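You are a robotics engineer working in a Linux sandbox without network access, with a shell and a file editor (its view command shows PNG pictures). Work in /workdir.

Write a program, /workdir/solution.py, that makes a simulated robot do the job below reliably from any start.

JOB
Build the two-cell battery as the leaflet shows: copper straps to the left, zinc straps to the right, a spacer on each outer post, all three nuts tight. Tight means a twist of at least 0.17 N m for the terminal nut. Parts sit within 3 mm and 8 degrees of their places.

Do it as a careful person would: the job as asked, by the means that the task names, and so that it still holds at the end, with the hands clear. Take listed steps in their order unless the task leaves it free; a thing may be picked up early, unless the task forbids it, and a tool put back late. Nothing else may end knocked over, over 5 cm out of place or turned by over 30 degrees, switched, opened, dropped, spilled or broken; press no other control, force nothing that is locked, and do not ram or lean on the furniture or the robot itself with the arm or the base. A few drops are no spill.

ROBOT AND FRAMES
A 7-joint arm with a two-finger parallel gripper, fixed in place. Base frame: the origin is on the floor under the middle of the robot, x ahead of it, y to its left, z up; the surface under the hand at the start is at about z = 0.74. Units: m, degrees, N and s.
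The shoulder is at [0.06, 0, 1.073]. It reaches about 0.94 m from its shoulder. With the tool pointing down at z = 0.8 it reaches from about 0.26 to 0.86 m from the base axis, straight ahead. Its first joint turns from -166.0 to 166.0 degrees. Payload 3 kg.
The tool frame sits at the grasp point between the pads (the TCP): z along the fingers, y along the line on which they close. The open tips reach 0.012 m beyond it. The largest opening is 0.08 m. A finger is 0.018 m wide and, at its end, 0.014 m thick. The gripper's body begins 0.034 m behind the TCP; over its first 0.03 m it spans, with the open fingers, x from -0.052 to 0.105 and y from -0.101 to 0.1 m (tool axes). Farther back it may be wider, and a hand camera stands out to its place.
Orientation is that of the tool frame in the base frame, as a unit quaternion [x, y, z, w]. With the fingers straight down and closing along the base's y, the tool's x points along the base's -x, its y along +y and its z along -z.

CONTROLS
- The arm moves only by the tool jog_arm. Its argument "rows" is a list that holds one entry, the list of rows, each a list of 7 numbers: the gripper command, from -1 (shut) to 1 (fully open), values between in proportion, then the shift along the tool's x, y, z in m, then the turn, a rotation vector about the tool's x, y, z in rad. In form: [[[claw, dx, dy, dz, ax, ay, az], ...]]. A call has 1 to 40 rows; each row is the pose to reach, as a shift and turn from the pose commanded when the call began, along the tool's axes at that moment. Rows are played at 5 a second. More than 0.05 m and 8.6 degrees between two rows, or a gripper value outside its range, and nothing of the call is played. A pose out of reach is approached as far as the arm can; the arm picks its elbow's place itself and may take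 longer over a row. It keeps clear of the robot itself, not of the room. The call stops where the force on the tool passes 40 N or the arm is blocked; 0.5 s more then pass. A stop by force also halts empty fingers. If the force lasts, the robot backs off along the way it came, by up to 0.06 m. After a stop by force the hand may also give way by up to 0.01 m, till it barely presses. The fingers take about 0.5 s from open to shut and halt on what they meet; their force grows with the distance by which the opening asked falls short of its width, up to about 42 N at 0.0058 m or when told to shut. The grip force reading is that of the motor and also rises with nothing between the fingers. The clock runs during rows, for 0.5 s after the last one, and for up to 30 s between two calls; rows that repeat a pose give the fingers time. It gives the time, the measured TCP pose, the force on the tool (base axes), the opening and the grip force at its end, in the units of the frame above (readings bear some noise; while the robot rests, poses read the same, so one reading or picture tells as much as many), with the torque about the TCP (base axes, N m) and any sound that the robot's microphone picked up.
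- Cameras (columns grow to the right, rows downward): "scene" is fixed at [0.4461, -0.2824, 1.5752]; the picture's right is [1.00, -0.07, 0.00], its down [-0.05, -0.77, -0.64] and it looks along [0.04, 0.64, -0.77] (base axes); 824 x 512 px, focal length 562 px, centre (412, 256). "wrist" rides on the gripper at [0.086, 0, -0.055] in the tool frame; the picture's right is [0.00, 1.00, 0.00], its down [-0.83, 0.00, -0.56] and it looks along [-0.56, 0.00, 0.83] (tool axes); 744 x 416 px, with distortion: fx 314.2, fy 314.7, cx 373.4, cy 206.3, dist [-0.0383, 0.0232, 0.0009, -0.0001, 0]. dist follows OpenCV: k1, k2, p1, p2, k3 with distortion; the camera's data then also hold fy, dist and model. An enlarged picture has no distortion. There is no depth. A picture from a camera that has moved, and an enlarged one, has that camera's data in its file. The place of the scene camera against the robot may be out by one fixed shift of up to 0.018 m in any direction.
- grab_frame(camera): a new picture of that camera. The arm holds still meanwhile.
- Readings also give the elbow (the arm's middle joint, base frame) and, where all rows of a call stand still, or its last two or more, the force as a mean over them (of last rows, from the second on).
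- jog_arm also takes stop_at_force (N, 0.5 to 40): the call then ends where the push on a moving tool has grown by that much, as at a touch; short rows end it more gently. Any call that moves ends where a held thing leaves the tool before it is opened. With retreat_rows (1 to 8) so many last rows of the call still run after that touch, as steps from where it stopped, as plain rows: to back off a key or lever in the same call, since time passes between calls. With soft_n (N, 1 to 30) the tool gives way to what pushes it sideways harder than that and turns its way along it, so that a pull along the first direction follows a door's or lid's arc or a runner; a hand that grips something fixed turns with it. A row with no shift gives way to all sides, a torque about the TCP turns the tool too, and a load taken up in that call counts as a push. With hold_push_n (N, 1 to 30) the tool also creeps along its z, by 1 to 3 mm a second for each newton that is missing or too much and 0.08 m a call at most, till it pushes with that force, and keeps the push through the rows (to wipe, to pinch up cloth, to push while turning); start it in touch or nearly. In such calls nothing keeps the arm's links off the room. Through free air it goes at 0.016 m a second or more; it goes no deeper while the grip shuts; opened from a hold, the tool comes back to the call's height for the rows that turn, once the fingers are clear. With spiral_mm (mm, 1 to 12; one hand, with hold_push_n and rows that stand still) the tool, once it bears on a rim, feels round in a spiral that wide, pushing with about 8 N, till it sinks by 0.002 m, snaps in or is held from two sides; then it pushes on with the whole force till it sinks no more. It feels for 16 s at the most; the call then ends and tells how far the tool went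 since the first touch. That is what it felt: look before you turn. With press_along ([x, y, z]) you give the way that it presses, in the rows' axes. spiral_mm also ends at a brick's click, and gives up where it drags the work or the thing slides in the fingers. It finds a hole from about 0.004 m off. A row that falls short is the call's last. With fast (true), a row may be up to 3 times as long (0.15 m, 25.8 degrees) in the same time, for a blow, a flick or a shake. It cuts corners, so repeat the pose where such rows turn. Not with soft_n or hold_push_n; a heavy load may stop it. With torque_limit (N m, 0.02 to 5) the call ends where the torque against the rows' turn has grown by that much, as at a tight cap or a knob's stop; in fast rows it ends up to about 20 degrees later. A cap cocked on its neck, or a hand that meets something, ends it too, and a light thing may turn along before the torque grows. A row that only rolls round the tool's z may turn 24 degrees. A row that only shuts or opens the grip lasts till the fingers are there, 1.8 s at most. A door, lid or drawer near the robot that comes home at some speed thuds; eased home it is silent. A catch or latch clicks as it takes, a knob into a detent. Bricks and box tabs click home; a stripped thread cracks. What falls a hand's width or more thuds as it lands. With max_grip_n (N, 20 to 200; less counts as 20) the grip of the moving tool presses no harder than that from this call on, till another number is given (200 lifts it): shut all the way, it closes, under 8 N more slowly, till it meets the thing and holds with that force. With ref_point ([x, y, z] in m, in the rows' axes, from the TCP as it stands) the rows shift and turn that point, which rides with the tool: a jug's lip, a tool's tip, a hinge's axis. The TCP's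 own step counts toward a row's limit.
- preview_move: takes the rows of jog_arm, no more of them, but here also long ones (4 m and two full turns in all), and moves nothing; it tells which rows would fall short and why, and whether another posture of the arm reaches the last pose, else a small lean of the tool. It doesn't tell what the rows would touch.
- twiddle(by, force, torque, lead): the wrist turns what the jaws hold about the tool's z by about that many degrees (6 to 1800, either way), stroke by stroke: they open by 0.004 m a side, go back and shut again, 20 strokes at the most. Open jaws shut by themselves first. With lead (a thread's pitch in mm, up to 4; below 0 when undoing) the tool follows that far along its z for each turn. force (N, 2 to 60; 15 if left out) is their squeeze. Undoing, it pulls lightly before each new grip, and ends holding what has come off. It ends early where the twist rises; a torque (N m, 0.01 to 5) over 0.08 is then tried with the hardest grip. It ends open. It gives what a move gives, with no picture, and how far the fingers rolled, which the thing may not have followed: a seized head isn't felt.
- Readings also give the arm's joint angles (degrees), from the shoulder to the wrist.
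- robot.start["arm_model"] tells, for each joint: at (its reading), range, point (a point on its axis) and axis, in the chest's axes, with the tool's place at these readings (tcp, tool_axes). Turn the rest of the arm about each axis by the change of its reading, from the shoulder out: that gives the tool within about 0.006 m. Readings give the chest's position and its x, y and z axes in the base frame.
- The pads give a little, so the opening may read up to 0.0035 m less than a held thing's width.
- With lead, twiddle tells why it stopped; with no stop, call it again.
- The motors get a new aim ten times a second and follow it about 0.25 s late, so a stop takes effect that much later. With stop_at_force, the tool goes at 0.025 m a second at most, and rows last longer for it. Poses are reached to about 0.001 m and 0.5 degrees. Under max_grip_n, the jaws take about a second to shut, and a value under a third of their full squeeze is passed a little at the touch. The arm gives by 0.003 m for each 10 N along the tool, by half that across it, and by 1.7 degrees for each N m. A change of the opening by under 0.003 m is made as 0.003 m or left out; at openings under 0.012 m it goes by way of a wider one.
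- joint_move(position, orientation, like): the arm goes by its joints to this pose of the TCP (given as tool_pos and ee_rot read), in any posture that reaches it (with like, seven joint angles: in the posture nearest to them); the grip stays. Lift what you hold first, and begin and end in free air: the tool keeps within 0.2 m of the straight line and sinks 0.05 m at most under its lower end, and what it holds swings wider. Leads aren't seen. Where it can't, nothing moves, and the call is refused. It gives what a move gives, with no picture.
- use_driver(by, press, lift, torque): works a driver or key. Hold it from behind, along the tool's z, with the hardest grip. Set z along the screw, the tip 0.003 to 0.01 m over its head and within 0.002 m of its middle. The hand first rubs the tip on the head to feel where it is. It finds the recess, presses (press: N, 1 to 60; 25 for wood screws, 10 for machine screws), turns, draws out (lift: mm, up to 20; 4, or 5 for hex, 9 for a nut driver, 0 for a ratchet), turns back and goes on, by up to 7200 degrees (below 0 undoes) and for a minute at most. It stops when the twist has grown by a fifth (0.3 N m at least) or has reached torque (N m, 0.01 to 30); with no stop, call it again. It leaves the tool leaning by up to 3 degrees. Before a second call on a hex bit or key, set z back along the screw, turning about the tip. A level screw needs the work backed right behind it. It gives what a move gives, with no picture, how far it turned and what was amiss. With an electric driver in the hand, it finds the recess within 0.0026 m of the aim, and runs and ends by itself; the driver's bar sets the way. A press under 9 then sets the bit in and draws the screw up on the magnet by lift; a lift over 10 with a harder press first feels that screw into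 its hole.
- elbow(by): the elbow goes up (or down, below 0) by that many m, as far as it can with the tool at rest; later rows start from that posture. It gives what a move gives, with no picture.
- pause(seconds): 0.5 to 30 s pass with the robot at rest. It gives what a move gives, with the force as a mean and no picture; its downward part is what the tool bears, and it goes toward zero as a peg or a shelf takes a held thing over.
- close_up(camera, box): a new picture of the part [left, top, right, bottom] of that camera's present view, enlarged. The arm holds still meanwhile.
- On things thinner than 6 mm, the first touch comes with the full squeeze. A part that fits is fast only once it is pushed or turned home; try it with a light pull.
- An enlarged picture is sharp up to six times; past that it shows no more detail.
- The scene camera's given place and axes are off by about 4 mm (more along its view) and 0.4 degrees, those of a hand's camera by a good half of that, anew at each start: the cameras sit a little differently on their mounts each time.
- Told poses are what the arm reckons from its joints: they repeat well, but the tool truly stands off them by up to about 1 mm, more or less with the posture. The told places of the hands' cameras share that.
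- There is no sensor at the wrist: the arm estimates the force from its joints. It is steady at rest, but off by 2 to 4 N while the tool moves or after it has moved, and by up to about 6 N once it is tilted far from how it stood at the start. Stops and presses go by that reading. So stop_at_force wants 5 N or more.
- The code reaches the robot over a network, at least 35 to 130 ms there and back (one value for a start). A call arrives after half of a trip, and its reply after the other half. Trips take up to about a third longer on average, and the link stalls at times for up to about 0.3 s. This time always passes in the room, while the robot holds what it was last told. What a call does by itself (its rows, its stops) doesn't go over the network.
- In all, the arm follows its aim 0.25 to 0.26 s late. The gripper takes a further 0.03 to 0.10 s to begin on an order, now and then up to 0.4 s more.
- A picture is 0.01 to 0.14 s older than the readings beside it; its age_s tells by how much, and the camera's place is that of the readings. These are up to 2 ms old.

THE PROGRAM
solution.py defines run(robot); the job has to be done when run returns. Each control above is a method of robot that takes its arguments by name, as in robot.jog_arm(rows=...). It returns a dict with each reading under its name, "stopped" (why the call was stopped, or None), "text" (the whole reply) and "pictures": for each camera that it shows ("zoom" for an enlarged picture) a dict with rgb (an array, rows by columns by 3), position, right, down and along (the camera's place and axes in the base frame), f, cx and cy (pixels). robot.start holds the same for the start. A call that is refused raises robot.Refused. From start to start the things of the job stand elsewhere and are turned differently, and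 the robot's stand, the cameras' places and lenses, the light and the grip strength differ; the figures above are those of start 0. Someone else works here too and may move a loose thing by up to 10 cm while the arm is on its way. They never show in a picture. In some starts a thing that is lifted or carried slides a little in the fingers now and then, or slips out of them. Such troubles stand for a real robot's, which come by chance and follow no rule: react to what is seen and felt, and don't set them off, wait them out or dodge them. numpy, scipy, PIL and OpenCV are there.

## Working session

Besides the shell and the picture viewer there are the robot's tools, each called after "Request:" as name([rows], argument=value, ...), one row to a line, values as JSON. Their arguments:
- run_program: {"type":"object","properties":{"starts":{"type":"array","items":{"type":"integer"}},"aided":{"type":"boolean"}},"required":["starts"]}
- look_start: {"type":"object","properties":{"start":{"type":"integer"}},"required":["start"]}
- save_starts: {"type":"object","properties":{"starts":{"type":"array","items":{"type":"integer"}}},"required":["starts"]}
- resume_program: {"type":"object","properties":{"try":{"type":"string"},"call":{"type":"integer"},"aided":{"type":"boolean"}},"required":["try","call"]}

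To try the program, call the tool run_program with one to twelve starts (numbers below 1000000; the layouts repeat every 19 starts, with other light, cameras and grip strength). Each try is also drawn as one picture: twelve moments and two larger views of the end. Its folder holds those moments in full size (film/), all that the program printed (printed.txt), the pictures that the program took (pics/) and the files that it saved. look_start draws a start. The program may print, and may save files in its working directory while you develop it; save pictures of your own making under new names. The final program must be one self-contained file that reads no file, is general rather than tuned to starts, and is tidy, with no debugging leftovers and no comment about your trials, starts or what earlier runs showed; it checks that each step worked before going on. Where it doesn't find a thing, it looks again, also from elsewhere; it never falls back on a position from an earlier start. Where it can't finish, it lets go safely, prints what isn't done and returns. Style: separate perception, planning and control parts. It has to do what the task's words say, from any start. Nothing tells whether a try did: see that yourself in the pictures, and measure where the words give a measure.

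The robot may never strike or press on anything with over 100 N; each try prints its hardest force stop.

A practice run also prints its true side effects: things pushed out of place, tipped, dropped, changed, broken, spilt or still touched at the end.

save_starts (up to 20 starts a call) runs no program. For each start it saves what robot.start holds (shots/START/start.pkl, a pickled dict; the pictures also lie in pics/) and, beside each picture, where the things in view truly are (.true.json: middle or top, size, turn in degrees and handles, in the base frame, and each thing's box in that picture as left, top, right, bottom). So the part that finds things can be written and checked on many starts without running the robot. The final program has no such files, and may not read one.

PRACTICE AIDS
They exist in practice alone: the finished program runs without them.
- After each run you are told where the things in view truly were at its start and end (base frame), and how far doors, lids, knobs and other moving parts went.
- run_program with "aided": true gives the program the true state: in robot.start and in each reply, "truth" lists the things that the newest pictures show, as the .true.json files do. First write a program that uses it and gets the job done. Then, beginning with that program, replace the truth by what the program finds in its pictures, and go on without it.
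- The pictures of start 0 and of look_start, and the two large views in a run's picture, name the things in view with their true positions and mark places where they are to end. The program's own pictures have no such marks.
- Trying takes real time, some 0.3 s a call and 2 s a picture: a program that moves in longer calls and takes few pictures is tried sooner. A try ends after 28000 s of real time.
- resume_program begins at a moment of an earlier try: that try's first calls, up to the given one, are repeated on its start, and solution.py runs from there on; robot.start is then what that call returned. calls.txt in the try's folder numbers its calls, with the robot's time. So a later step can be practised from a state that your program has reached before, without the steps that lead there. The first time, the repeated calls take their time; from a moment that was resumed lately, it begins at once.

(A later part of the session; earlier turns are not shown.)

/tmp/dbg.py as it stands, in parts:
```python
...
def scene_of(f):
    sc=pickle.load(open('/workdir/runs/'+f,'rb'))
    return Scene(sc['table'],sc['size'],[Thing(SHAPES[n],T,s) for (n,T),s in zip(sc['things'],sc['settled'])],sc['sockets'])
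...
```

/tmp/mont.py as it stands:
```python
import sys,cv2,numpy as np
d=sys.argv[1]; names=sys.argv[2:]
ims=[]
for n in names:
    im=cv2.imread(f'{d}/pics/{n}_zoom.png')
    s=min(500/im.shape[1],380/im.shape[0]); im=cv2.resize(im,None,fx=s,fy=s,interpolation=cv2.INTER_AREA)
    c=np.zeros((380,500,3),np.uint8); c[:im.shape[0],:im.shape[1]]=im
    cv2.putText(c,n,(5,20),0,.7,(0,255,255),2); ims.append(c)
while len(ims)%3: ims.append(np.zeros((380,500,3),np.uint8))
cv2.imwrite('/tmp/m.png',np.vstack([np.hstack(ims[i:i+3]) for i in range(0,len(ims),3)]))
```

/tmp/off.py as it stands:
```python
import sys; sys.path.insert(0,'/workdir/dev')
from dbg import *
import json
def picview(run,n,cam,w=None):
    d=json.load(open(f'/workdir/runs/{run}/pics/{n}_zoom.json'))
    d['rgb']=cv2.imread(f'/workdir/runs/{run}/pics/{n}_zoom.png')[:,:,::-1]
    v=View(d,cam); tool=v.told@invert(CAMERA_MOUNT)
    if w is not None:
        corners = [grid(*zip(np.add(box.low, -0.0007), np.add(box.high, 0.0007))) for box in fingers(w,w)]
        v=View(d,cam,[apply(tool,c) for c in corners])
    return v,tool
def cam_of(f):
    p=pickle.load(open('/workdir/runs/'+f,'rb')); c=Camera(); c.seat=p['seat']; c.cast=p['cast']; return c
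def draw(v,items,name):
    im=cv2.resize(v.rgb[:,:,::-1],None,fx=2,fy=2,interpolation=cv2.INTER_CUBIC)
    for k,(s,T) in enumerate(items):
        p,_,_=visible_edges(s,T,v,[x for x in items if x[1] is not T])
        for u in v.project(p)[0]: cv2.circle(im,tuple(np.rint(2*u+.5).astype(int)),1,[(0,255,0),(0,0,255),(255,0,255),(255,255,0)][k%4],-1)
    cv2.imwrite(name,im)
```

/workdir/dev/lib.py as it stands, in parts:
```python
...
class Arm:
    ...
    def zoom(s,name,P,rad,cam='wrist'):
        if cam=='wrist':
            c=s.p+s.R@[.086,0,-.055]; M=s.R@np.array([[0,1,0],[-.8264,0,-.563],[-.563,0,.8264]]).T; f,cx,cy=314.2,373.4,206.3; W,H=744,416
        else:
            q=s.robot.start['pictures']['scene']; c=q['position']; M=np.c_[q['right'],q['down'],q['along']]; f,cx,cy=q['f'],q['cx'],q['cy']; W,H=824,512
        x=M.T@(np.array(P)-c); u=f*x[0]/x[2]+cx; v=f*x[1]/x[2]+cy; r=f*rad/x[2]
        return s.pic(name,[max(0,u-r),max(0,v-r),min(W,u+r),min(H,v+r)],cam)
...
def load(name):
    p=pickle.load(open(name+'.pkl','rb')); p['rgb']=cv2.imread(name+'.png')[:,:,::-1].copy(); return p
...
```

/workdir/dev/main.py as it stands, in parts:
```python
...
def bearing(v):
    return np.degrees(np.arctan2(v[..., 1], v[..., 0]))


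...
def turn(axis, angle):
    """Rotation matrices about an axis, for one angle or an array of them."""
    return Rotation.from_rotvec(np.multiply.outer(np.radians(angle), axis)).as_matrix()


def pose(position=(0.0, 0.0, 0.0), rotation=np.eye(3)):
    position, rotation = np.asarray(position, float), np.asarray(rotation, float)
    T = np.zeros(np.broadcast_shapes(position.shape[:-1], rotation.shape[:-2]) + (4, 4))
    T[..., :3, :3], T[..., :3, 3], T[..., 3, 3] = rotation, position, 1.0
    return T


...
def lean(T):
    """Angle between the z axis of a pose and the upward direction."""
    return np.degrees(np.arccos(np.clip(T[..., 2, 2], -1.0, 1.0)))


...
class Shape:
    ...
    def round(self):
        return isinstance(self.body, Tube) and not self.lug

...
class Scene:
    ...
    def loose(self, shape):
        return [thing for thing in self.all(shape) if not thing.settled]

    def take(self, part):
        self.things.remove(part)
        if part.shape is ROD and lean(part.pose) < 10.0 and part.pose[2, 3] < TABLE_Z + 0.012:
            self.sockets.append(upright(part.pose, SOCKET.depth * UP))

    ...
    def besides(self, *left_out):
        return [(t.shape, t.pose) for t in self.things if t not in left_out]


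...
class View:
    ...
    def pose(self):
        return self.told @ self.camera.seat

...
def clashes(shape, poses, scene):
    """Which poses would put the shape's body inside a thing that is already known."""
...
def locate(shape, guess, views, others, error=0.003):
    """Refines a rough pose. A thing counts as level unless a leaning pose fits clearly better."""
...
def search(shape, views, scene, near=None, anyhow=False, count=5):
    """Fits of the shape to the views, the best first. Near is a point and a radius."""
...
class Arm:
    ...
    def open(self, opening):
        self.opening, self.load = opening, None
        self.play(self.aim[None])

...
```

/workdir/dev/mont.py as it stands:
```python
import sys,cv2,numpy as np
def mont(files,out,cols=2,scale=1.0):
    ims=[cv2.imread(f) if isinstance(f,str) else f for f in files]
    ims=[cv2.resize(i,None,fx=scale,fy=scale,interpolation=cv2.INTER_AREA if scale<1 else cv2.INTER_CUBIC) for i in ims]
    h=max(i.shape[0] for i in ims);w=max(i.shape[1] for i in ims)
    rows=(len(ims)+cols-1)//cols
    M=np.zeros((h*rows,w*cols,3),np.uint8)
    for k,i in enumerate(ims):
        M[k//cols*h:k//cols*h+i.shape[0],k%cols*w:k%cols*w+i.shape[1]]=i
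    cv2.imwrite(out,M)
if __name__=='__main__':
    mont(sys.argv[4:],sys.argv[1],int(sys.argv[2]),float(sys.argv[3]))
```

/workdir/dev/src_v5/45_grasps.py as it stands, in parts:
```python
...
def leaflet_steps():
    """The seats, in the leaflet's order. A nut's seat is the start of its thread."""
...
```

View /tmp/m.png

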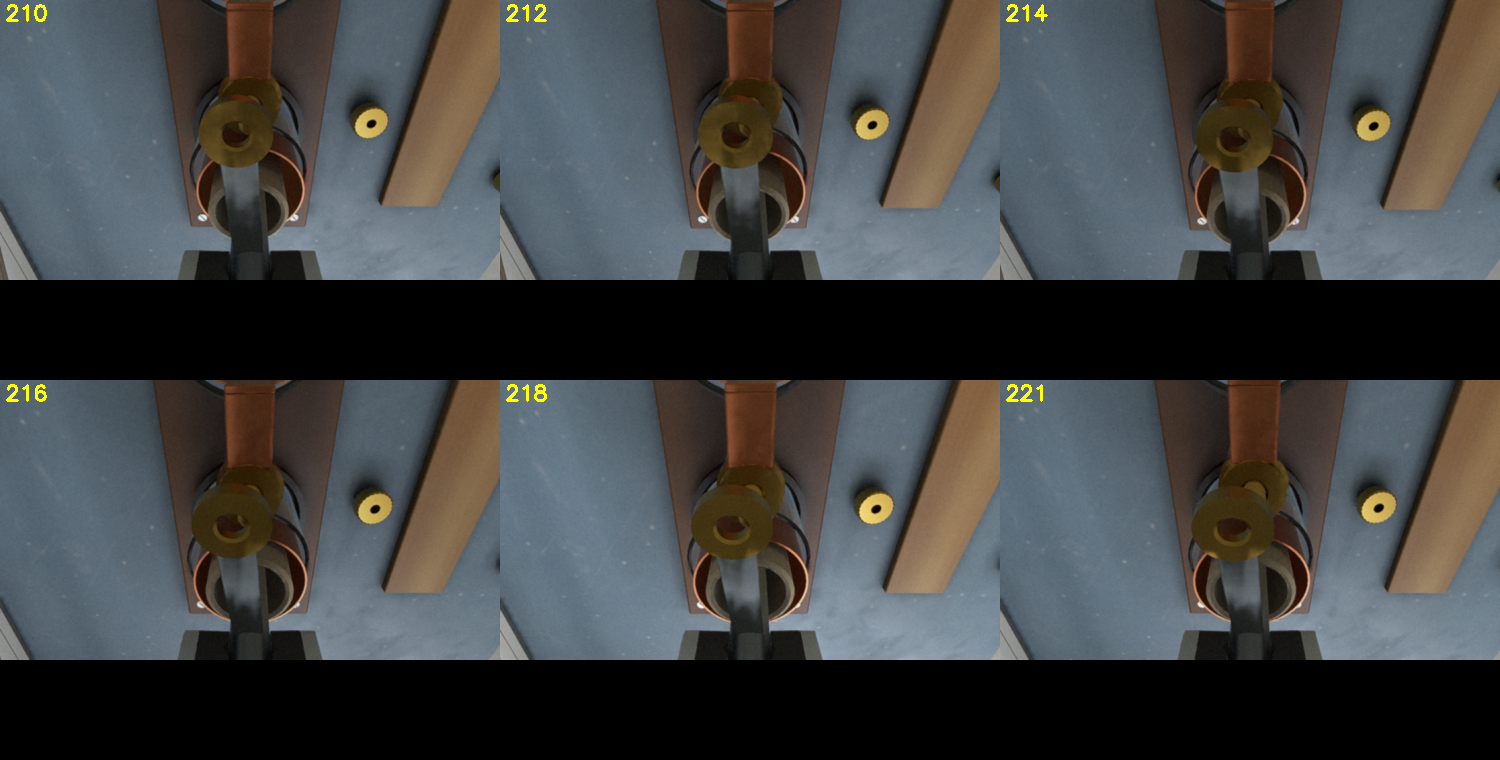

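```bash
cd /workdir && cat > /tmp/b174.py <<'E'
import sys; sys.path.insert(0,'/tmp')
from off import *
sc=scene_of('032_start174/scene_149.pkl'); cam=cam_of('032_start174/v040.pkl')
base=sc.all(BASE)[0]; seat=[s for s in leaflet_steps() if s.name=='left zinc rod'][0]
target=base.pose@seat.pose
rod=[r for r in sc.loose(ROD) if r.pose[0,3]>.6][0]; sc.take(rod)
v,tool=picview('031_start174','215',cam,.08)
f=locate(ROD,target,[v],sc.besides()); print('215',f.quality,f.seen,f.pose[:3,3],lean(f.pose),bearing(f.pose[:3,0]))
views=[picview('031_start174',n,cam,.08)[0] for n in('219','221')]
t=time.time()
for f in search(ROD,views,sc,(target[:3,3],.22),True,4): print(round(f.quality,2),round(f.seen,2),f.pose[:3,3],lean(f.pose),bearing(f.pose[:3,0]),clashes(ROD,f.pose[None],sc))
print(time.time()-t)
f=locate(ROD,target,views,sc.besides()); print('hunch',f.quality,f.seen,f.pose[:3,3],lean(f.pose),bearing(f.pose[:3,0]))
f=locate(ROD,target@pose(rotation=turn(UP,24.)),views,sc.besides()); print('true',f.quality,f.seen,f.pose[:3,3],lean(f.pose),bearing(f.pose[:3,0]))
E
python /tmp/b174.py; cat dev/src/45_grasps.py | sed -n 50,420p; grep -l spiral runs/*/log.txt | wc -l; ls runs/*/log.txt | wc -l
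```

```text
215 0.36145165174342453 0.7024390243902439 [0.452  0.4159 0.7631] 4.0637193901233095 -44.11212434207459
0.5 1.6 [0.5161 0.4196 0.7531] 30.90806345932652 -35.40934530268933 [False]
7.702202796936035
hunch 0.387591137061301 1.5094038452879464 [0.4626 0.4203 0.7587] 0.03170522902458802 -52.147448781846066
true 0.25554433951067046 1.6031462368758058 [0.4524 0.4188 0.7596] 0.025581881665114086 -18.702011296935805

FINGER_GAP = 0.005
TURNS = pose(rotation=turn(UP, np.arange(0.0, 360.0, 15.0)))
DETOUR_COST = 6.0
PUSH = 0.035


@dataclass
class Transfer:
    """Takes a part to a target pose, on a seat or not. Grip is the tool's pose on the part."""
    part: Thing
    grip: np.ndarray = None
    target: np.ndarray = None
    cost: float = np.inf
    seat: Seat = None


def openings(shape):
    """The jaws' opening on the part, and just clear of it."""
    return 2 * shape.body.radius, min(2 * (shape.body.radius + FINGER_GAP), WIDEST)


@cache
def grips(shape):
    """Tool poses that hold a part across its body, and their costs, the best first."""
    body, tilts = shape.body, np.r_[10, 20, 30, 38, 42, 45, 52, 60, 90, 128, 135, 142, 160]
    pitch, depth, offset = grid(np.r_[0, tilts, -tilts, 180],
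                                np.array([3.5, 5.5, 8, 10.5, 13, 18, 26, 36, 48]) / 1000,
                                np.array([0, 3, -3, 6, -6, 8.5, -8.5]) / 1000).T
    sin, cos = np.abs(heading(90.0 - pitch)[:, :2].T)
    inset = depth - PAD_HALF * sin - (PAD_TIP - PAD_BACK) / 2 * cos
    z = np.where(np.abs(pitch) <= 90, body.high - inset, body.low + inset)
    tools = backed_off(pose(np.column_stack([offset, 0 * z, z]), hand_rotation(0.0, pitch)),
                       (PAD_TIP + PAD_BACK) / 2)
    line = apply(invert(tools), grid([-0.0012, 0.0012], [0.0], steps(body.low, body.high, 0.0005)))
    on_pad = (np.abs(line[..., 0]) < PAD_HALF) & (line[..., 2] > PAD_BACK) & (
        line[..., 2] < PAD_TIP - 0.001)
    height = body.high - body.low
    held = on_pad.reshape(len(tools), 2, -1).mean(axis=2).min(axis=1) * height / min(height, 0.017)
    cost = (6.0 * np.maximum(1.0 - held, 0.0) ** 2 + 80.0 * np.abs(offset) + 10.0 * depth
            + 0.4 * (pitch % 180 != 0))
    return [(tools[k], cost[k]) for k in np.argsort(cost) if held[k] > 0.35]


def fouls_hand(shape, tools):
    """Which of a stack of grips have some of the part in the way of the hand."""
    shut, wide = openings(shape)
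    points = apply(invert(tools), shape.hull)
    in_way = np.zeros(points.shape[:2], bool)
    for box in HAND + fingers(shut + 0.0025, wide):
        beside = (points[..., :2] < np.subtract(box.low[:2], 0.001)) | (
            points[..., :2] > np.add(box.high[:2], 0.001))
        in_way |= ~beside.any(axis=2) & (points[..., 2] < box.high[2] + 0.0005)
    return in_way.any(axis=1)


def blindness(shape, tools):
    """The cost of a stack of grips from which the camera sees little of the part's lug."""
    marks = np.concatenate([shape.lug.ring(radius, z, 6)[0] for radius, z in (
        (shape.lug.radius, shape.lug.high), (0.003, shape.lug.low - 0.012))])
    in_hand, eye = apply(invert(tools), marks), CAMERA_MOUNT[:3, 3]
    seen = apply(invert(CAMERA_MOUNT), in_hand)
    hidden = (np.abs(seen[..., :2]) > seen[..., 2:] * FIELD_OF_VIEW).any(axis=2)
    points = in_hand.reshape(-1, 3)
    for box in fingers(*[openings(shape)[0]] * 2):
        hidden |= box.blocks(points, unit(eye - points)).reshape(hidden.shape)
    share, askew = hidden.mean(axis=1), wrap(bearing(apply(tools, eye)))
    return np.where(share > 0.5, np.inf, 5.0 * share + (askew / 90) ** 2)


def hand_cost(tools, shape, ground, cost):
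    """Adds how tight it is to come to a stack of tool poses and to leave them."""
    above = backed_off(tools).reshape(-1, 4, 4)
    above[:, 2, 3] = np.maximum(above[:, 2, 3], CARRY_Z + 0.03)
    cost = np.where(strain(above).reshape(cost.shape) > 0.5, np.inf, cost)
    for distance, weight in ((0.0, 1.0), (0.02, 0.2), (BACK_OFF, 0.2)):
        open_ = np.isfinite(cost)
        if open_.any():
            back = backed_off(tools[open_], distance)
            cost[open_] += weight * crowding(back, ground, *openings(shape))
    return cost


def levelled(T):
    """The turn about a part's axis after which its y axis is level."""
    return pose(rotation=turn(UP, bearing(T[2, :3]) if lean(T) > 5 else 0.0))


def plan_transfer(part, targets, ground, costs=0.0, threaded=False):
    """The best way to take a part to one of the targets, which may have costs of their own.

    A round part may end turned about its axis. A lug to be threaded has to be in sight.
    """
    shape, best = part.shape, Transfer(part)
    turns = levelled(part.pose) @ TURNS
    for grip, flaw in grips(shape):
        if flaw >= best.cost:
            break
        holds = turns @ grip
        take = flaw + posture_cost(part.pose @ holds)
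        holds, take = holds[take < best.cost], take[take < best.cost]
        if not len(holds):
            continue
        kinds = grip[None] if shape.round else holds
        ends = targets @ kinds[:, None]
        put = costs + posture_cost(ends.reshape(-1, 4, 4), steady=True).reshape(len(kinds), -1)
        take[take + put.min(axis=1) >= best.cost] = np.inf
        if np.isinf(take).all():
            continue
        take += np.where(fouls_hand(shape, kinds), np.inf, 0.0)
        take += blindness(shape, holds) if threaded else 0.0
        take = hand_cost(part.pose @ holds, shape, ground, take)
        put[(take.min() if shape.round else take[:, None]) + put >= best.cost] = np.inf
        total = take[:, None] + hand_cost(ends, shape, ground, put)
        k, j = np.unravel_index(total.argmin(), total.shape)
        if total[k, j] < best.cost:
            target = ends[0 if shape.round else k, j] @ invert(holds[k])
            best = Transfer(part, holds[k], target, total[k, j])
    return best


def free_spots(scene, ground, count=4):
    """The most open places on the table that are within easy reach, the best first."""
    depth, half = scene.table_size / [1, 2]
    spots = apply(scene.table, grid(steps(0.09, depth - 0.15, 0.02),
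                                    steps(0.15 - half, half - 0.15, 0.02), [TABLE_Z]))
    radii = np.arange(0.0, 0.15, 0.01)
    around = (heading(np.arange(0.0, 360.0, 10.0))[:, None] * radii[:, None])
    heights = ground.height(spots[:, None, None] + around, level=2) - TABLE_Z
    room = np.where(heights > 0.002, radii + 0.5 * np.maximum(0.06 - heights, 0.0), 0.15)
    room = np.where((heights[..., :5] > 0.002).any(axis=(1, 2)), -1.0, room.min(axis=(1, 2)))
    worth, chosen = room - np.maximum(np.abs(span(spots, SHOULDER) - 0.55) - 0.1, 0.0), []
    while len(chosen) < count:
        chosen.append(spots[worth.argmax()])
        worth[span(spots, chosen[-1]) < 0.08] = -np.inf
    return chosen


def resting_on(spot, shape, stances):
    """Poses of a part that is set down on a spot in some stances, turned any way."""
    hull = shape.hull @ np.swapaxes(stances, 1, 2)
    foot = np.column_stack([(stances @ shape.middle)[:, :2], hull[..., 2].min(axis=1)])
    return (pose(spot) @ TURNS @ pose(-foot, stances)[:, None]).reshape(-1, 4, 4)


def raising_cost(shape, places, ground):
    """How hard it would be to stand a part up from each of the places where it lies."""
    top, yaw = apply(places, shape.body.high * UP) + 0.012 * UP, bearing(places[:, :3, 2])
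    tools = pose(top, hand_rotation(yaw, -45.0)), pose(top, hand_rotation(yaw + 180.0, 45.0))
    return np.min([hand_cost(T, shape, ground, posture_cost(T)) for T in tools], axis=0)


def parking_places(shape, spot, scene, ground):
    """Poses in which a part can be left for later, and what that costs later on.

    A rod stands safely only in a hole of its block. A part that is laid down a little askew
    settles by itself.
    """
    askew = grid([0.0, 15.0] if shape is NUT else [0.0],
                 [0.0, -25.0, 25.0, -50.0, 50.0] if shape.lug else [0.0])
    lying = resting_on(spot, shape, np.concatenate(
        [lying_stances(shape, 90.0 + tilt) @ turn(UP, roll) for tilt, roll in askew]))
    settling = np.repeat(np.abs(askew) @ [1 / 3, 1 / 8], len(lying) // len(askew))
    if shape is ROD:
        standing = (np.reshape(scene.free_sockets(), (-1, 1, 4, 4)) @ TURNS).reshape(-1, 4, 4)
        points = shape.hull[shape.hull[:, 2] > SOCKET.depth + 0.005]
    else:
        leans = [0.0, 12.0, -12.0] + [180.0] * shape.round
        standing, points = resting_on(spot, shape, turn(EY, leans)), shape.hull
    places = np.r_[standing, lying]
    costs = np.r_[np.minimum(lean(standing) / 3.0, 5 * DETOUR_COST),
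                  2 * DETOUR_COST + settling + raising_cost(shape, lying, ground)]
    room = np.r_[ground.headroom(standing, points), ground.headroom(lying, shape.hull)][:, 2]
    return places, np.where(room < -0.001, np.inf, costs + DETOUR_COST)


def plan_parking(part, scene, ignored=()):
    """The best way to set a part down in the open, unless it rests there like that already."""
    ground, for_hand = Ground(scene, [part]), Ground(scene, [part, *ignored])
    best, parked = Transfer(part), False
    for spot in free_spots(scene, ground):
        places, costs = parking_places(part.shape, spot, scene, ground)
        parked |= span(apply(part.pose, part.shape.middle), spot) < 0.03
        if parked:
            alike = places[:, :3, 2] @ part.pose[:3, 2] > 0.8
            costs[alike | (lean(places) > lean(part.pose) + 10.0)] = np.inf
        usable = costs < best.cost
        if usable.any():
            option = plan_transfer(part, places[usable], for_hand, costs[usable])
            best = min(best, option, key=lambda transfer: transfer.cost)
        if best.cost < 5 * DETOUR_COST:
            break
    return best


def plan_set_down(load, scene):
    """Where a part can be set down as the hand holds it now, with the least fall."""
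    ground = Ground(scene)
    places, costs = parking_places(load.shape, free_spots(scene, ground)[0], scene, ground)
    tools = places @ invert(load.pose)
    tips = ground.headroom(tools, finger_points(*openings(load.shape), 0.005))
    fall = np.maximum(-np.minimum(tips, body_room(tools, ground))[:, 1], 0.0)
    best = np.argmin(posture_cost(tools) + np.minimum(costs, 50.0) + 500.0 * fall)
    return shifted(places[best], fall[best] * UP)


def plan_part(part, seat, base, scene, ignored):
    """The best way to take a part to a seat, or to a place from where that is easier."""
    target, threaded = shifted(base @ seat.pose, seat.early * UP), part.shape.lug is not None
    direct = plan_transfer(part, target[None] if threaded else target @ TURNS,
                           Ground(scene, [part, *ignored]), threaded=threaded)
    direct.seat = seat
    if direct.cost < DETOUR_COST + 2.0:
        return direct
    return min(direct, plan_parking(part, scene, ignored), key=lambda transfer: transfer.cost)


def hinders(thing, transfer, scene):
    """Whether a thing is in the way of the hand or the part, at either end of a transfer."""
    ground, shape = Ground(replace(scene, things=[thing]), walls=0.0), transfer.part.shape
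    ground.maps[ground.maps < TABLE_Z + 0.001] = 0.0
    places = np.array([transfer.part.pose, transfer.target])
    return bool(np.isinf(hand_cost(places @ transfer.grip, shape, ground, np.zeros(2))).any()
                or (ground.headroom(places, shape.skin)[:, 1] < -0.003).any())


def plan_step(seat, base, scene, clearing=False):
    """The next transfer toward filling a seat, or None if there is none.

    A part that lies on the base goes first, and so does another that is in the way. With
    clearing, parts that only hinder the hand are put aside too, if that is easily done.
    """
    loose = [thing for shape in PARTS for thing in scene.loose(shape)]
    options = [plan_part(part, seat, base, scene, loose if clearing else [])
               for part in scene.loose(seat.shape)]
    options = [option for option in options if np.isfinite(option.cost)]
    for option in sorted(options, key=lambda o: (not on_base(o.part, base), o.cost)):
        for thing in loose:
            if thing is not option.part and hinders(thing, option, scene):
                aside = plan_parking(thing, scene)
                if aside.cost < (2 * DETOUR_COST if clearing else np.inf):
                    return aside
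        if not clearing:
            return option
    return None


def hemmed_in(part, ways, scene, ground):
    """For each way to push a part: how much is in its path, and how far from the open it ends.

    No push may take it toward the table's near edge, or out to the end of the arm's reach.
    """
    hull = apply(part.pose, part.shape.hull)
    paths = hull + ways[:, None, None] * steps(0.2 * PUSH, 1.4 * PUSH, 0.01)[:, None, None]
    blocked = ground.maps[ground.cells(paths)] > hull[:, 2].min() + 0.003
    end = hull.mean(axis=0) + 2 * PUSH * ways
    on_table = apply(invert(scene.table), end)[:, 0] > 0.04
    in_reach = span(end, SHOULDER) < max(span(hull.mean(axis=0), SHOULDER) + 0.015, 0.75)
    cost = (blocked.mean(axis=(1, 2)) @ [40.0, 20.0, 10.0, 10.0, 10.0]
            + 25.0 * span(end, free_spots(scene, ground)[0]))
    return np.where(on_table & in_reach, cost, np.inf)


def plan_push(part, scene):
    """The two poses between which the shut fingertips push a part toward the open, or None."""
    ground, body = Ground(scene, [part]), apply(part.pose, part.shape.body.hull(0.003))
    middle, angles = apply(part.pose, part.shape.middle), np.arange(0.0, 360.0, 15.0)
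    k, gap, side, pitch = grid(np.arange(len(angles)), steps(-0.008, 0.016, 0.004),
                               [0.0, 90.0, 180.0, 270.0], [0.0, 25.0, 45.0]).T
    angle = angles[k.astype(int)]
    behind = ((middle - body) @ heading(angle).T).max(axis=0) + PAD_HALF
    start, halfway, end = (
        backed_off(pose(middle + heading(angle) * (along - behind)[:, None],
                        hand_rotation(angle + side, pitch)), PAD_TIP)
        for along in (-gap, PUSH / 2, PUSH))
    lift = np.zeros(len(start))
    for tools, below in ((start, Ground(scene)), (halfway, ground), (end, ground)):
        lift = np.max([lift, 0.001 - below.headroom(tools, finger_points(0.0, 0.0, 0.005))[:, 0],
                       0.004 - body_room(tools, below)[:, 1]], axis=0)
    start, end = (shifted(tools, np.outer(lift, UP)) for tools in (start, end))
    share = lift / (body[:, 2].max() - middle[2])
    cost = (hemmed_in(part, heading(angles), scene, ground)[k.astype(int)] + 3.0 * share
            + posture_cost(start) + posture_cost(end) - 20.0 * gap)
    best = np.argmin(np.where(share < 0.72, cost, np.inf))
    return (start[best], end[best]) if share[best] < 0.72 and np.isfinite(cost[best]) else None


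def plan_sounding(jar, scene):
    """The tool's pose that has the shut fingertips just inside a standing jar."""
    mouth = apply(jar.pose, JAR.body.high * UP)
    tools = pose(mouth + (PAD_TIP - 0.006) * UP, hand_rotation(0.0)) @ TURNS
    return tools[np.argmin(posture_cost(tools) + crowding(tools, Ground(scene, [jar]), 0.0, 0.0))]


def plan_twiddle(foot):
    """The upright grip on a nut on its stud, with the wrist wound back for long strokes."""
    return pose(foot + (NUT.body.high + PAD_TIP - 0.009) * UP,
                hand_rotation(azimuth(foot) + ROLL_MIDDLE + ROLL_RANGE / 2))


def on_base(part, base):
    return bool((BASE.body.distance(apply(invert(base) @ part.pose, part.shape.hull) * [1, 1, 0])
                 < 0.001).any())


def sits(part, seat, base):
    """Whether a part is on its seat, well within what the job allows."""
    if part.shape is not seat.shape:
        return False
    off = invert(base @ seat.pose) @ part.pose
    play = part.shape.lug is None and seat.post is not None
    aside = span(apply(off, [np.zeros(3), 2 * part.shape.middle]), 0.0).max()
    low = -THREAD if part.shape is NUT else 0.0
    yaw = bearing(off[:3, 0]) if part.shape.lug else 0.0
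    return bool(aside < (0.003 if play else 0.0023) and low - 0.003 < off[2, 3] < 0.003
                and lean(off) < 6.0 and abs(yaw) < 5.0)


11
92
```

```bash
cd /workdir && cat > /tmp/pc.py <<'E'
import glob,os,sys
d='/workdir/runs/'+sys.argv[1]
pics=[p for p in sorted(glob.glob(d+'/pics/*zoom.png'),key=lambda p:int(os.path.basename(p).split('_')[0]))]
cs=[c for c in (l.split() for l in open(d+'/calls.txt')) if c[-1]=='close_up']
print(' '.join(f"{os.path.basename(p).split('_')[0]}(c{c[0]},{float(c[1]):.0f}s)" for p,c in list(zip(pics,cs))[int(sys.argv[2]):]))
E
python /tmp/pc.py 031_start173 38; grep -h -B3 -A4 spiral runs/0[23]*/log.txt | cut -c1-200 | grep -E "spiral|SITS|SEATED|!!|^--" | head -60
```

```text
192(c161,403s) 200(c168,415s) 202(c170,419s) 207(c175,430s) 211(c179,434s) 219(c186,446s) 221(c188,450s) 231(c197,468s) 233(c199,472s) 235(c201,480s) 237(c203,483s) 239(c205,486s) 242(c207,488s) 244(c209,491s) 246(c211,494s) 248(c213,508s) 250(c215,510s) 252(c217,514s) 255(c219,516s) 257(c221,519s) 259(c223,522s) 262(c226,537s) 264(c228,540s) 266(c230,543s) 269(c232,546s) 271(c234,549s) 273(c236,551s) 276(c239,571s) 282(c244,581s) 286(c248,588s) 293(c255,600s) 295(c257,605s) 298(c259,608s) 300(c261,611s) 302(c263,613s) 304(c265,616s) 306(c267,619s) 308(c269,634s) 310(c271,637s) 313(c273,641s) 315(c275,643s) 317(c277,646s) 319(c279,649s) 322(c282,664s) 324(c284,667s) 326(c286,671s) 328(c288,673s) 331(c290,676s) 333(c292,679s) 337(c295,714s) 340(c298,750s) 343(c300,784s) 345(c302,816s)
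#83 jog n=10 {'hold_push_n': 5.0, 'spiral_mm': 3.0} t=227 p=[0.4565, 0.3476, 0.8263] F=[-4.6, 1.2, 2.8] M=-0.04 g=21 w=0.0484 j=[68, 24, -24, 129, -2, 32, 108] STOP stopped in row 10: it sank and bear
--
#134 jog n=10 {'hold_push_n': 5.0, 'spiral_mm': 3.0} t=320 p=[0.4585, 0.4142, 0.8572] F=[-0.9, -0.2, -0.9] M=-0.05 g=44 w=0.0185 j=[50, 23, -3, 123, 0, 33, -44] STOP stopped in row 10: it sank and bea
--
#204 jog n=10 {'hold_push_n': 5.0, 'spiral_mm': 3.0} t=454 p=[0.3519, 0.4519, 0.8692] F=[0.4, -0.4, 1.7] M=-0.19 g=32 w=0.0221 j=[60, 17, -3, 130, 1, 33, -49] STOP stopped in row 10: it sank and bears
--
#148 jog n=10 {'hold_push_n': 5.0, 'spiral_mm': 3.0} t=388 p=[0.4203, 0.5226, 0.8564] F=[3.5, 0.2, 4.3] M=0.11 g=24 w=0.0191 j=[31, 34, 26, 109, -25, 41, -33]  {'the tool went since the first touch': 
--
#156 jog n=10 {'hold_push_n': 5.0, 'spiral_mm': 3.0} t=404 p=[0.458, 0.5584, 0.8573] F=[-5.7, -11.9, 7.1] M=0.09 g=35 w=0.0187 j=[19, 50, 44, 91, -39, 57, -28]  {'the tool went since the first touch':
--
#210 jog n=10 {'hold_push_n': 5.0, 'spiral_mm': 3.0} t=546 p=[0.6006, 0.274, 0.8547] F=[-0.5, 1.3, 0.5] M=0.00 g=29 w=0.0187 j=[28, 27, -1, 115, 2, 37, -50] STOP stopped in row 10: it sank and bears a
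--
#128 jog n=10 {'hold_push_n': 5.0, 'spiral_mm': 3.0} t=334 p=[0.4228, 0.4506, 0.8569] F=[-0.7, 0.4, 0.0] M=-0.12 g=32 w=0.0186 j=[48, 24, 4, 121, -12, 36, -28] STOP stopped in row 10: it sank and bear
```

```bash
cd /workdir && python /tmp/mont.py runs/031_start173 221 231 233 235 337 340 343 345 333
```

```text
(no output)
```

View /tmp/m.png

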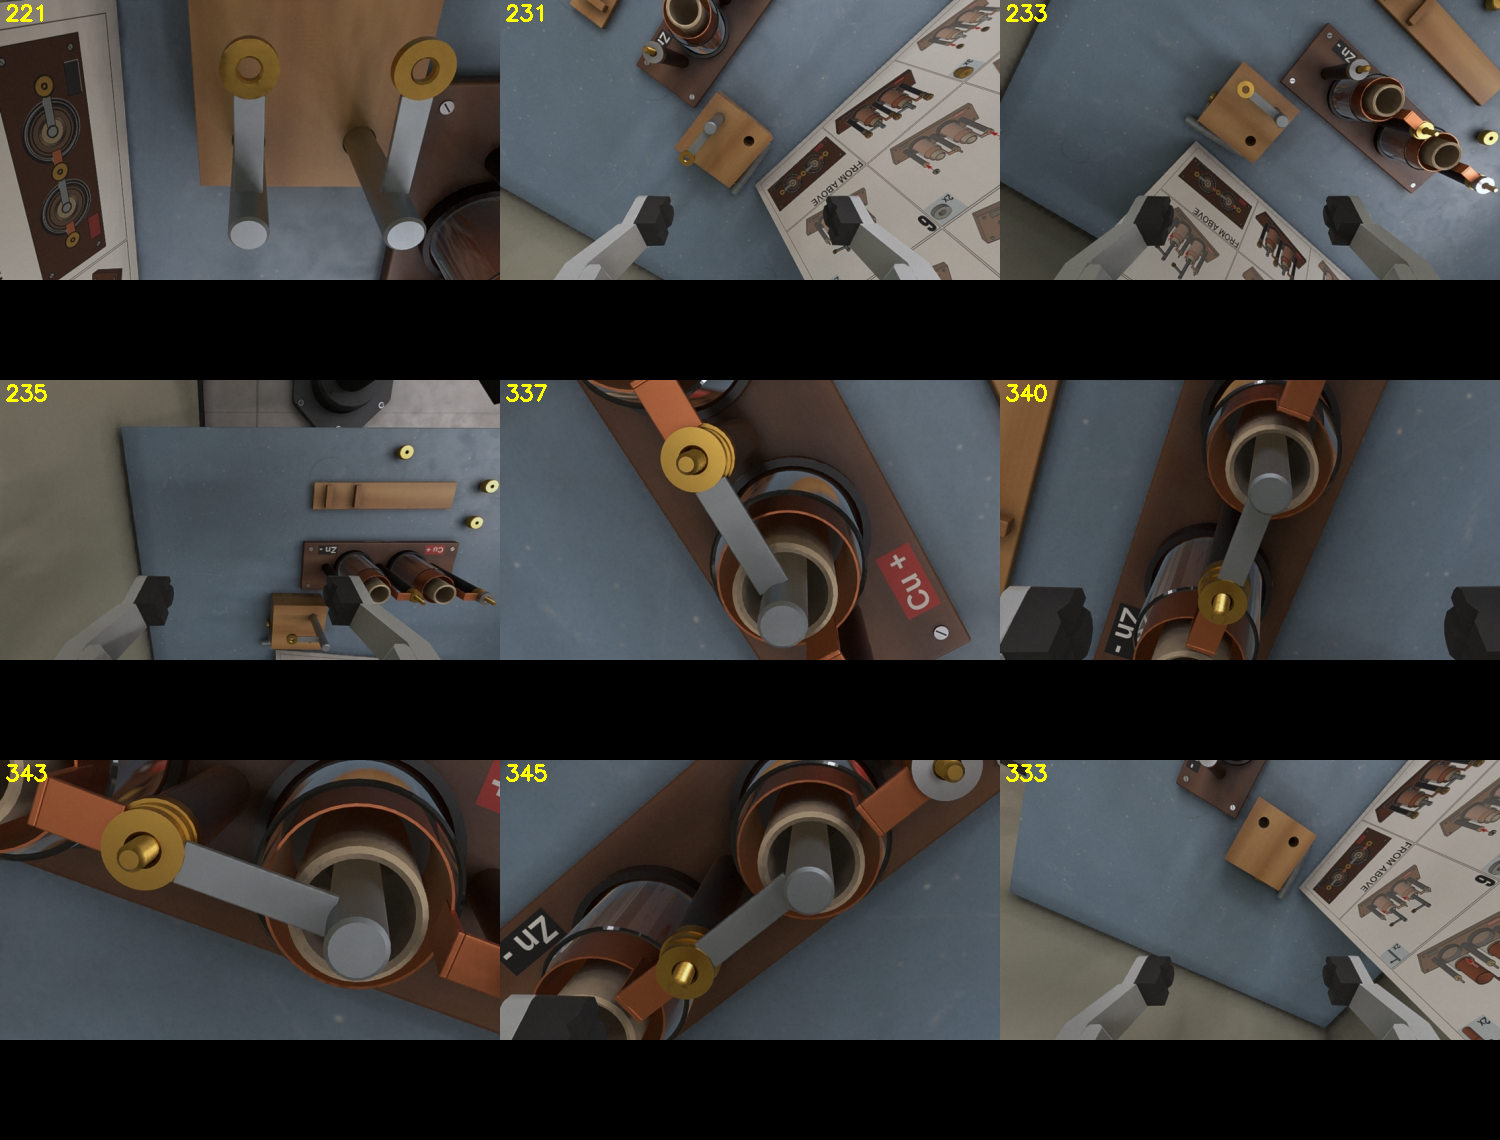

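```bash
cd /workdir && grep -c "search .* anyhow" runs/0[2-3]*/log.txt | grep -v ":0" | tr '\n' ' '; echo; grep -n -B12 -m1 "search zinc rod anyhow" runs/030_start1*/log.txt | cut -c1-260 | head -40; python - <<'E'
import pickle,glob
f=sorted(glob.glob('/workdir/runs/030_start162/v0*.pkl'))[20]
p=pickle.load(open(f,'rb')); print({k:v for k,v in p['truth'][0].items()})
E
sed -n 1,148p dev/src/20_shapes.py
```

```text
runs/020_start59/log.txt:3 runs/020_start61/log.txt:2 runs/020_start63/log.txt:10 runs/020_start65/log.txt:7 runs/020_start67/log.txt:1 runs/020_start68/log.txt:6 runs/021_start59/log.txt:2 runs/021_start61/log.txt:7 runs/021_start65/log.txt:11 runs/021_start67/log.txt:4 runs/021_start70/log.txt:1 runs/021_start72/log.txt:2 runs/022_start105/log.txt:8 runs/026_start131/log.txt:1 runs/026_start135/log.txt:1 runs/028_start148/log.txt:1 runs/029_start152/log.txt:4 runs/029_start155/log.txt:1 runs/029_start158/log.txt:6 runs/029_start160/log.txt:5 runs/029_start163/log.txt:4 runs/029_start165/log.txt:2 runs/029_start167/log.txt:16 runs/029_start168/log.txt:2 runs/030_start152/log.txt:7 runs/030_start153/log.txt:18 runs/030_start154/log.txt:3 runs/030_start156/log.txt:7 runs/030_start159/log.txt:5 runs/030_start162/log.txt:2 runs/030_start167/log.txt:6 runs/030_start170/log.txt:6 runs/032_start173/log.txt:1 
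runs/030_start152/log.txt-313-#201 jog n=10 {'stop_at_force': 8.0} t=490 p=[0.7806, 0.1753, 0.9921] F=[-2.5, 0.1, -2.1] M=0.03 g=0 w=0.0099 j=[1, 41, 19, 72, -13, 69, -102]  
runs/030_start152/log.txt-314-#202 jog n=19  t=495 p=[0.7695, 0.1793, 0.9818] F=[-2.4, 0.2, 0.1] M=0.24 g=0 w=0.0796 j=[11, 55, 3, 45, 5, 94, 9]  
runs/030_start152/log.txt-315-#203 jog n=4  t=496 p=[0.7665, 0.1796, 0.9803] F=[-2.3, 0.1, -0.4] M=0.08 g=0 w=0.0796 j=[11, 60, 1, 37, 8, 101, 28]  
runs/030_start152/log.txt-316-#204 look v048 f=311
runs/030_start152/log.txt-317-#205 jog n=16  t=500 p=[0.7765, 0.1618, 0.9795] F=[-1.4, 1.3, -0.9] M=0.09 g=0 w=0.0796 j=[15, 49, 4, 57, -19, 86, -53]  
runs/030_start152/log.txt-318-#206 look v049 f=311
runs/030_start152/log.txt-319-  locate rod block q0.83 s1.96 moved [0.4 0.1 0.6] rot [ 0.1  0.  -0.1] lean 0.0 TRUTH d=[0.8 0.5 0.7] tilt 0
runs/030_start152/log.txt-320-  locate parts board q0.86 s0.90 moved [-4.1 -2.0 -0.2] rot [0.1 0.1 4.3] lean 0.1 TRUTH d=[-0.5 1.8 -0.7] tilt 0
runs/030_start152/log.txt-321-  locate zinc rod q0.83 s1.65 moved [-0.5 -0.4 0.9] rot [-0.  -0.1  0.9] lean 0.1 TRUTH d=[0.4 0.3 0.8] tilt 0 dyaw -0.1
runs/030_start152/log.txt-322-  locate nut q0.85 s0.87 moved [-1.3 2.3 -1.4] rot [ 0. -0. -0.] lean 0.0 TRUTH d=[-1.0 2.5 -0.5] tilt 0
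runs/030_start152/log.txt-323-  locate nut q0.84 s0.89 moved [-1.5 2.7 -1.3] rot [-0. -0. -0.] lean 0.0 TRUTH d=[-1.4 2.5 -0.2] tilt 0
runs/030_start152/log.txt-324-  locate nut q0.00 s0.00 moved [0.0 0.0 0.3] rot [-0. -0.  0.] lean 0.0 TRUTH d=[-1.2 2.1 0.0] tilt 0
runs/030_start152/log.txt:325:  search zinc rod anyhow q0.68 s1.0 [0.759 0.112 0.735] l24 TRUTH d=[0.6 0.8 -9.8] tilt 0 dyaw -0.0 | q0.77 s1.7 [0.781 0.176 0.745] l0 TRUTH d=[0.2 1.0 0.6] tilt 0 dyaw -0.4 | q0.77 s1.7 [0.781 0.176 0.745] l0 TRUTH d=[0.2 1.0 0.
--
runs/030_start154/log.txt-299-#203 jog n=10 {'stop_at_force': 8.0} t=516 p=[0.6816, 0.2476, 0.9584] F=[-0.6, 0.6, -0.2] M=-0.01 g=0 w=0.0100 j=[32, 28, -12, 97, 7, 56, -116]  
runs/030_start154/log.txt-300-#204 jog n=19  t=520 p=[0.6692, 0.2482, 0.9763] F=[-2.4, -0.3, 0.7] M=-0.14 g=0 w=0.0800 j=[40, 36, -26, 83, 22, 80, -8]  
runs/030_start154/log.txt-301-#205 jog n=5  t=522 p=[0.6673, 0.2487, 0.9794] F=[-1.1, -0.3, 1.5] M=-0.15 g=0 w=0.0800 j=[42, 38, -31, 79, 26, 86, 16]  
runs/030_start154/log.txt-302-#206 look v047 f=311
runs/030_start154/log.txt-303-#207 jog n=16  t=526 p=[0.6788, 0.2326, 0.9794] F=[0.3, -0.7, 0.2] M=-0.11 g=0 w=0.0800 j=[44, 33, -24, 88, -4, 72, -58]  
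runs/030_start154/log.txt-304-#208 look v048 f=311
runs/030_start154/log.txt-305-  locate rod block q0.73 s1.77 moved [1.1 0.4 -0.1] rot [-0.1 -0.1 -0. ] lean 0.1 TRUTH d=[1.1 0.7 0.7] tilt 0
runs/030_start154/log.txt-306-  locate parts board q0.81 s1.24 moved [0.3 -0.0 -1.0] rot [0.1 0.  0.1] lean 0.1 TRUTH d=[0.5 0.6 -0.7] tilt 0
runs/030_start154/log.txt-307-  locate zinc rod q0.72 s1.67 moved [0.2 0.3 0.9] rot [-0.  -0.   0.7] lean 0.1 TRUTH d=[0.5 0.6 1.1] tilt 0 dyaw -0.3
runs/030_start154/log.txt-308-  locate nut q0.81 s0.87 moved [0.7 -0.6 -0.2] rot [ 0.  0. -0.] lean 0.0 TRUTH d=[0.2 1.3 -0.7] tilt 0
runs/030_start154/log.txt-309-  locate nut q0.00 s0.00 moved [0.0 0.0 0.3] rot [-0.  0.  0.] lean 0.0 TRUTH d=[-0.4 1.7 0.0] tilt 0
runs/030_start154/log.txt-310-  locate nut q0.81 s0.89 moved [0.3 -0.5 -0.2] rot [-0. -0. -0.] lean 0.0 TRUTH d=[-0.9 1.6 -0.4] tilt 0
runs/030_start154/log.txt:311:  search zinc rod anyhow q0.75 s1.7 [0.683 0.248 0.745] l0 TRUTH d=[1.4 0.2 1.0] tilt 0 dyaw -0.5 | q0.75 s1.7 [0.683 0.248 0.745] l0 TRUTH d=[1.4 0.2 1.0] tilt 0 dyaw -0.5 | q0.56 s0.9 [0.779 0.287 0.743] l30 TRUTH d=[15.2 4.5 -7
--
runs/030_start156/log.txt-339-#207 jog n=10 {'stop_at_force': 8.0} t=508 p=[0.7212, 0.3489, 0.9923] F=[-2.0, 0.0, -1.5] M=0.12 g=0 w=0.0101 j=[15, 43, 19, 69, -14, 71, -92]  
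runs/030_start156/log.txt-340-#208 jog n=19  t=513 p=[0.7093, 0.3523, 0.9821] F=[-1.8, -0.9, 0.5] M=0.19 g=0 w=0.0799 j=[23, 52, 5, 50, 7, 89, 17]  
runs/030_start156/log.txt-341-#209 jog n=5  t=514 p=[0.7066, 0.353, 0.9791] F=[-1.2, -0.5, -0.8] M=-0.12 g=0 w=0.0799 j=[24, 56, 2, 45, 11, 94, 42]  
runs/030_start156/log.txt-342-#210 look v051 f=311
runs/030_start156/log.txt-343-#211 jog n=19  t=519 p=[0.7195, 0.3347, 0.9796] F=[0.6, -1.1, 1.8] M=-0.05 g=0 w=0.0799 j=[28, 50, 6, 55, -21, 86, -52]  
runs/030_start156/log.txt-344-#212 look v052 f=311
runs/030_start156/log.txt-345-  locate rod block q0.85 s1.94 moved [0.4 -0.3 0.3] rot [ 0.  0. -0.] lean 0.1 TRUTH d=[-0.2 -0.2 0.7] tilt 0
runs/030_start156/log.txt-346-  locate parts board q0.75 s1.55 moved [0.5 -0.3 0.1] rot [ 0.1 -0.1 -0.3] lean 0.2 TRUTH d=[0.1 1.5 -0.6] tilt 0
runs/030_start156/log.txt-347-  locate zinc rod q0.76 s1.68 moved [0.4 -0.3 0.6] rot [-0.  -0.1 -0.1] lean 0.0 TRUTH d=[0.4 -0.7 1.0] tilt 0 dyaw -0.3
runs/030_start156/log.txt-348-  locate nut q0.86 s0.90 moved [0.8 -0.7 -0.1] rot [-0. -0. -0.] lean 0.0 TRUTH d=[2.3 2.3 -0.4] tilt 0
runs/030_start156/log.txt-349-  locate nut q0.85 s0.84 moved [-1.6 2.2 -1.4] rot [ 0. -0. -0.] lean 0.0 TRUTH d=[0.4 1.8 -0.7] tilt 0
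runs/030_start156/log.txt-350-  locate nut q0.85 s0.89 moved [0.6 -0.6 -0.1] rot [ 0. -0. -0.] lean 0.0 TRUTH d=[1.6 2.1 -0.3] tilt 0
{'name': 'battery jar', 'centre': [0.458, 0.345, 0.781], 'size': [0.059, 0.059, 0.058], 'yaw': 110.0, 'tilt': 0, 'foot_top_z': [0.752, 0.81]}
# ======================================================================================
# The shapes of the kit
# ======================================================================================

def slab(start, ray, low, high):
    """The stretch of each ray that lies between two bounds."""
    ray = np.where(np.abs(ray) < 1e-9, 1e-9, ray)
    a, b = (low - start) / ray, (high - start) / ray
    return np.minimum(a, b), np.maximum(a, b)


def shared(*stretches):
    """The length that stretches of rays have in common, from just past their start."""
    begins, ends = zip(*stretches)
    return np.maximum(np.min(ends, axis=0) - np.maximum(np.max(begins, axis=0), 3e-4), 0.0)


@dataclass
class Tube:
    """Upright tube, or a solid cylinder if it has no bore. A floor closes the bore.

    Bevel and sink are the chamfers of its outer and inner rims; a floor has none.
    """
    material: str
    radius: float
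    low: float
    high: float
    bore: float = 0.0
    floor: float = 0.0
    x: float = 0.0
    bevel: float = 0.0
    sink: float = 0.0

    @property
    def middle(self):
        return np.array([self.x, 0.0, (self.low + self.high) / 2])

    def distance(self, p):
        """Signed distance to the outer hull."""
        side = np.hypot(p[..., 0] - self.x, p[..., 1]) - self.radius
        end = np.maximum(self.low - p[..., 2], p[..., 2] - self.high)
        outside = np.hypot(np.maximum(side, 0), np.maximum(end, 0))
        return outside + np.minimum(np.maximum(side, end), 0)

    def blocks(self, start, ray):
        """Which rays of sight run through the wall."""
        if self.material == "glass":
            return np.zeros(len(start), bool)
        flat, way = start[:, :2] - [self.x, 0.0], ray[:, :2]
        speed = (way ** 2).sum(axis=1) + 1e-12
        nearest = -(flat * way).sum(axis=1) / speed
        gap = ((flat + way * nearest[:, None]) ** 2).sum(axis=1)
        outer, inner = (np.sqrt(np.maximum(r * r - gap, 0.0) / speed)
                        for r in (self.radius, self.bore))
        cut = max(self.bevel, self.sink)
        solid = slab(start[:, 2], ray[:, 2], self.low + cut, self.high - cut)
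        hollow = slab(start[:, 2], ray[:, 2], self.low + max(cut, self.floor), self.high - cut)
        return (shared(solid, (nearest - outer, nearest + outer))
                - shared(hollow, (nearest - inner, nearest + inner))) > 3e-4

    def ring(self, radius, z, count):
        out = heading(np.arange(count) * 360.0 / count)
        return out * radius + [self.x, 0.0, z], out

    def edges(self, step):
        """Rows of point, tangent and the normals of the two faces that meet there."""
        corners = []
        for z, up in ((self.high, 1), (self.low, -1)):
            rims = [(self.radius, self.bevel, 1)]
            if self.bore and (up > 0 or not self.floor):
                rims.append((self.bore, self.sink, -1))
            for radius, cut, side in rims:
                if cut and (up > 0 or not self.floor):
                    corners.append((radius - side * cut, z, (0, up), (side, up)))
                    corners.append((radius, z - up * cut, (side, up), (side, 0)))
                else:
                    corners.append((radius, z, (0, up), (side, 0)))
        rows = []
        for radius, z, *normals in corners:
            p, out = self.ring(radius, z, max(10, int(6.3 * (radius + 0.006) / step)))
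            faces = [unit(side * out + up * UP) for side, up in normals]
            rows.append(np.stack([p, np.cross(UP, out), *faces], axis=1))
        return np.concatenate(rows)

    def outline(self, eye, step):
        """The two lines along which the side is seen edge-on, for one eye or many."""
        to_eye = (eye - [self.x, 0.0, 0.0]) * [1, 1, 0]
        far = np.maximum(np.linalg.norm(to_eye, axis=-1, keepdims=True), 1e-6)
        c = np.minimum(self.radius / far, 1.0)
        toward, across = to_eye / far * c, np.cross(UP, to_eye / far) * np.sqrt(1 - c * c)
        count = int((self.high - self.low) / step)
        z = self.low + (self.high - self.low) * (np.arange(count) + 0.5) / max(count, 1)
        axis = np.outer(z, UP) + [self.x, 0.0, 0.0]
        return np.concatenate([axis + self.radius * (toward + s * across)[..., None, :]
                               for s in (1, -1)], axis=-2)

    def core(self, step):
        """A few points inside the wall."""
        levels = np.clip(round((self.high - self.low) / step), 1, 5)
        heights = self.low + (self.high - self.low) * (np.arange(levels) + 0.5) / levels
        return np.concatenate([self.ring((self.radius + self.bore) / 2, z, 5)[0] for z in heights])

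    def hull(self, step):
        rings = [(self.radius, z) for z in steps(self.low, self.high, step)]
        rings += itertools.product(steps(0.0, self.radius, step)[:-1], (self.low, self.high))
        return np.concatenate([self.ring(r, z, 1 + int(6.3 * r / step))[0] for r, z in rings])


@dataclass
class Box:
    material: str
    low: tuple
    high: tuple

    @property
    def middle(self):
        return np.add(self.low, self.high) / 2

    def distance(self, p):
        q = np.maximum(np.subtract(self.low, p), np.subtract(p, self.high))
        return np.linalg.norm(np.maximum(q, 0), axis=-1) + np.minimum(q.max(axis=-1), 0)

    def blocks(self, start, ray):
        begins, ends = slab(start, ray, np.array(self.low), np.array(self.high))
        return shared(*zip(begins.T, ends.T)) > 3e-4

    def edges(self, step):
        rows, axes = [], np.eye(3)
        for a, sb, sc in itertools.product(range(3), (-1, 1), (-1, 1)):
            b, c = (a + 1) % 3, (a + 2) % 3
            count = int((self.high[a] - self.low[a]) / step)
            for k in range(count):
                p = np.where(sb * axes[b] + sc * axes[c] > 0, self.high, self.low)
                p[a] += (self.high[a] - self.low[a]) * (k + 0.5) / count
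                rows.append([p, axes[a], sb * axes[b], sc * axes[c]])
        return np.array(rows).reshape(-1, 4, 3)

    def outline(self, eye, step):
        return np.zeros(eye.shape[:-1] + (0, 3))

    def core(self, step):
        size = np.subtract(self.high, self.low)
        counts = np.clip(np.round(size / min(step, size.max() / 4)), 1, 4)
        return self.low + size * grid(*[(np.arange(n) + 0.5) / n for n in counts])

    def hull(self, step):
        p = grid(*[steps(a, b, step) for a, b in zip(self.low, self.high)])
        return p[self.distance(p) > -1e-6]
```

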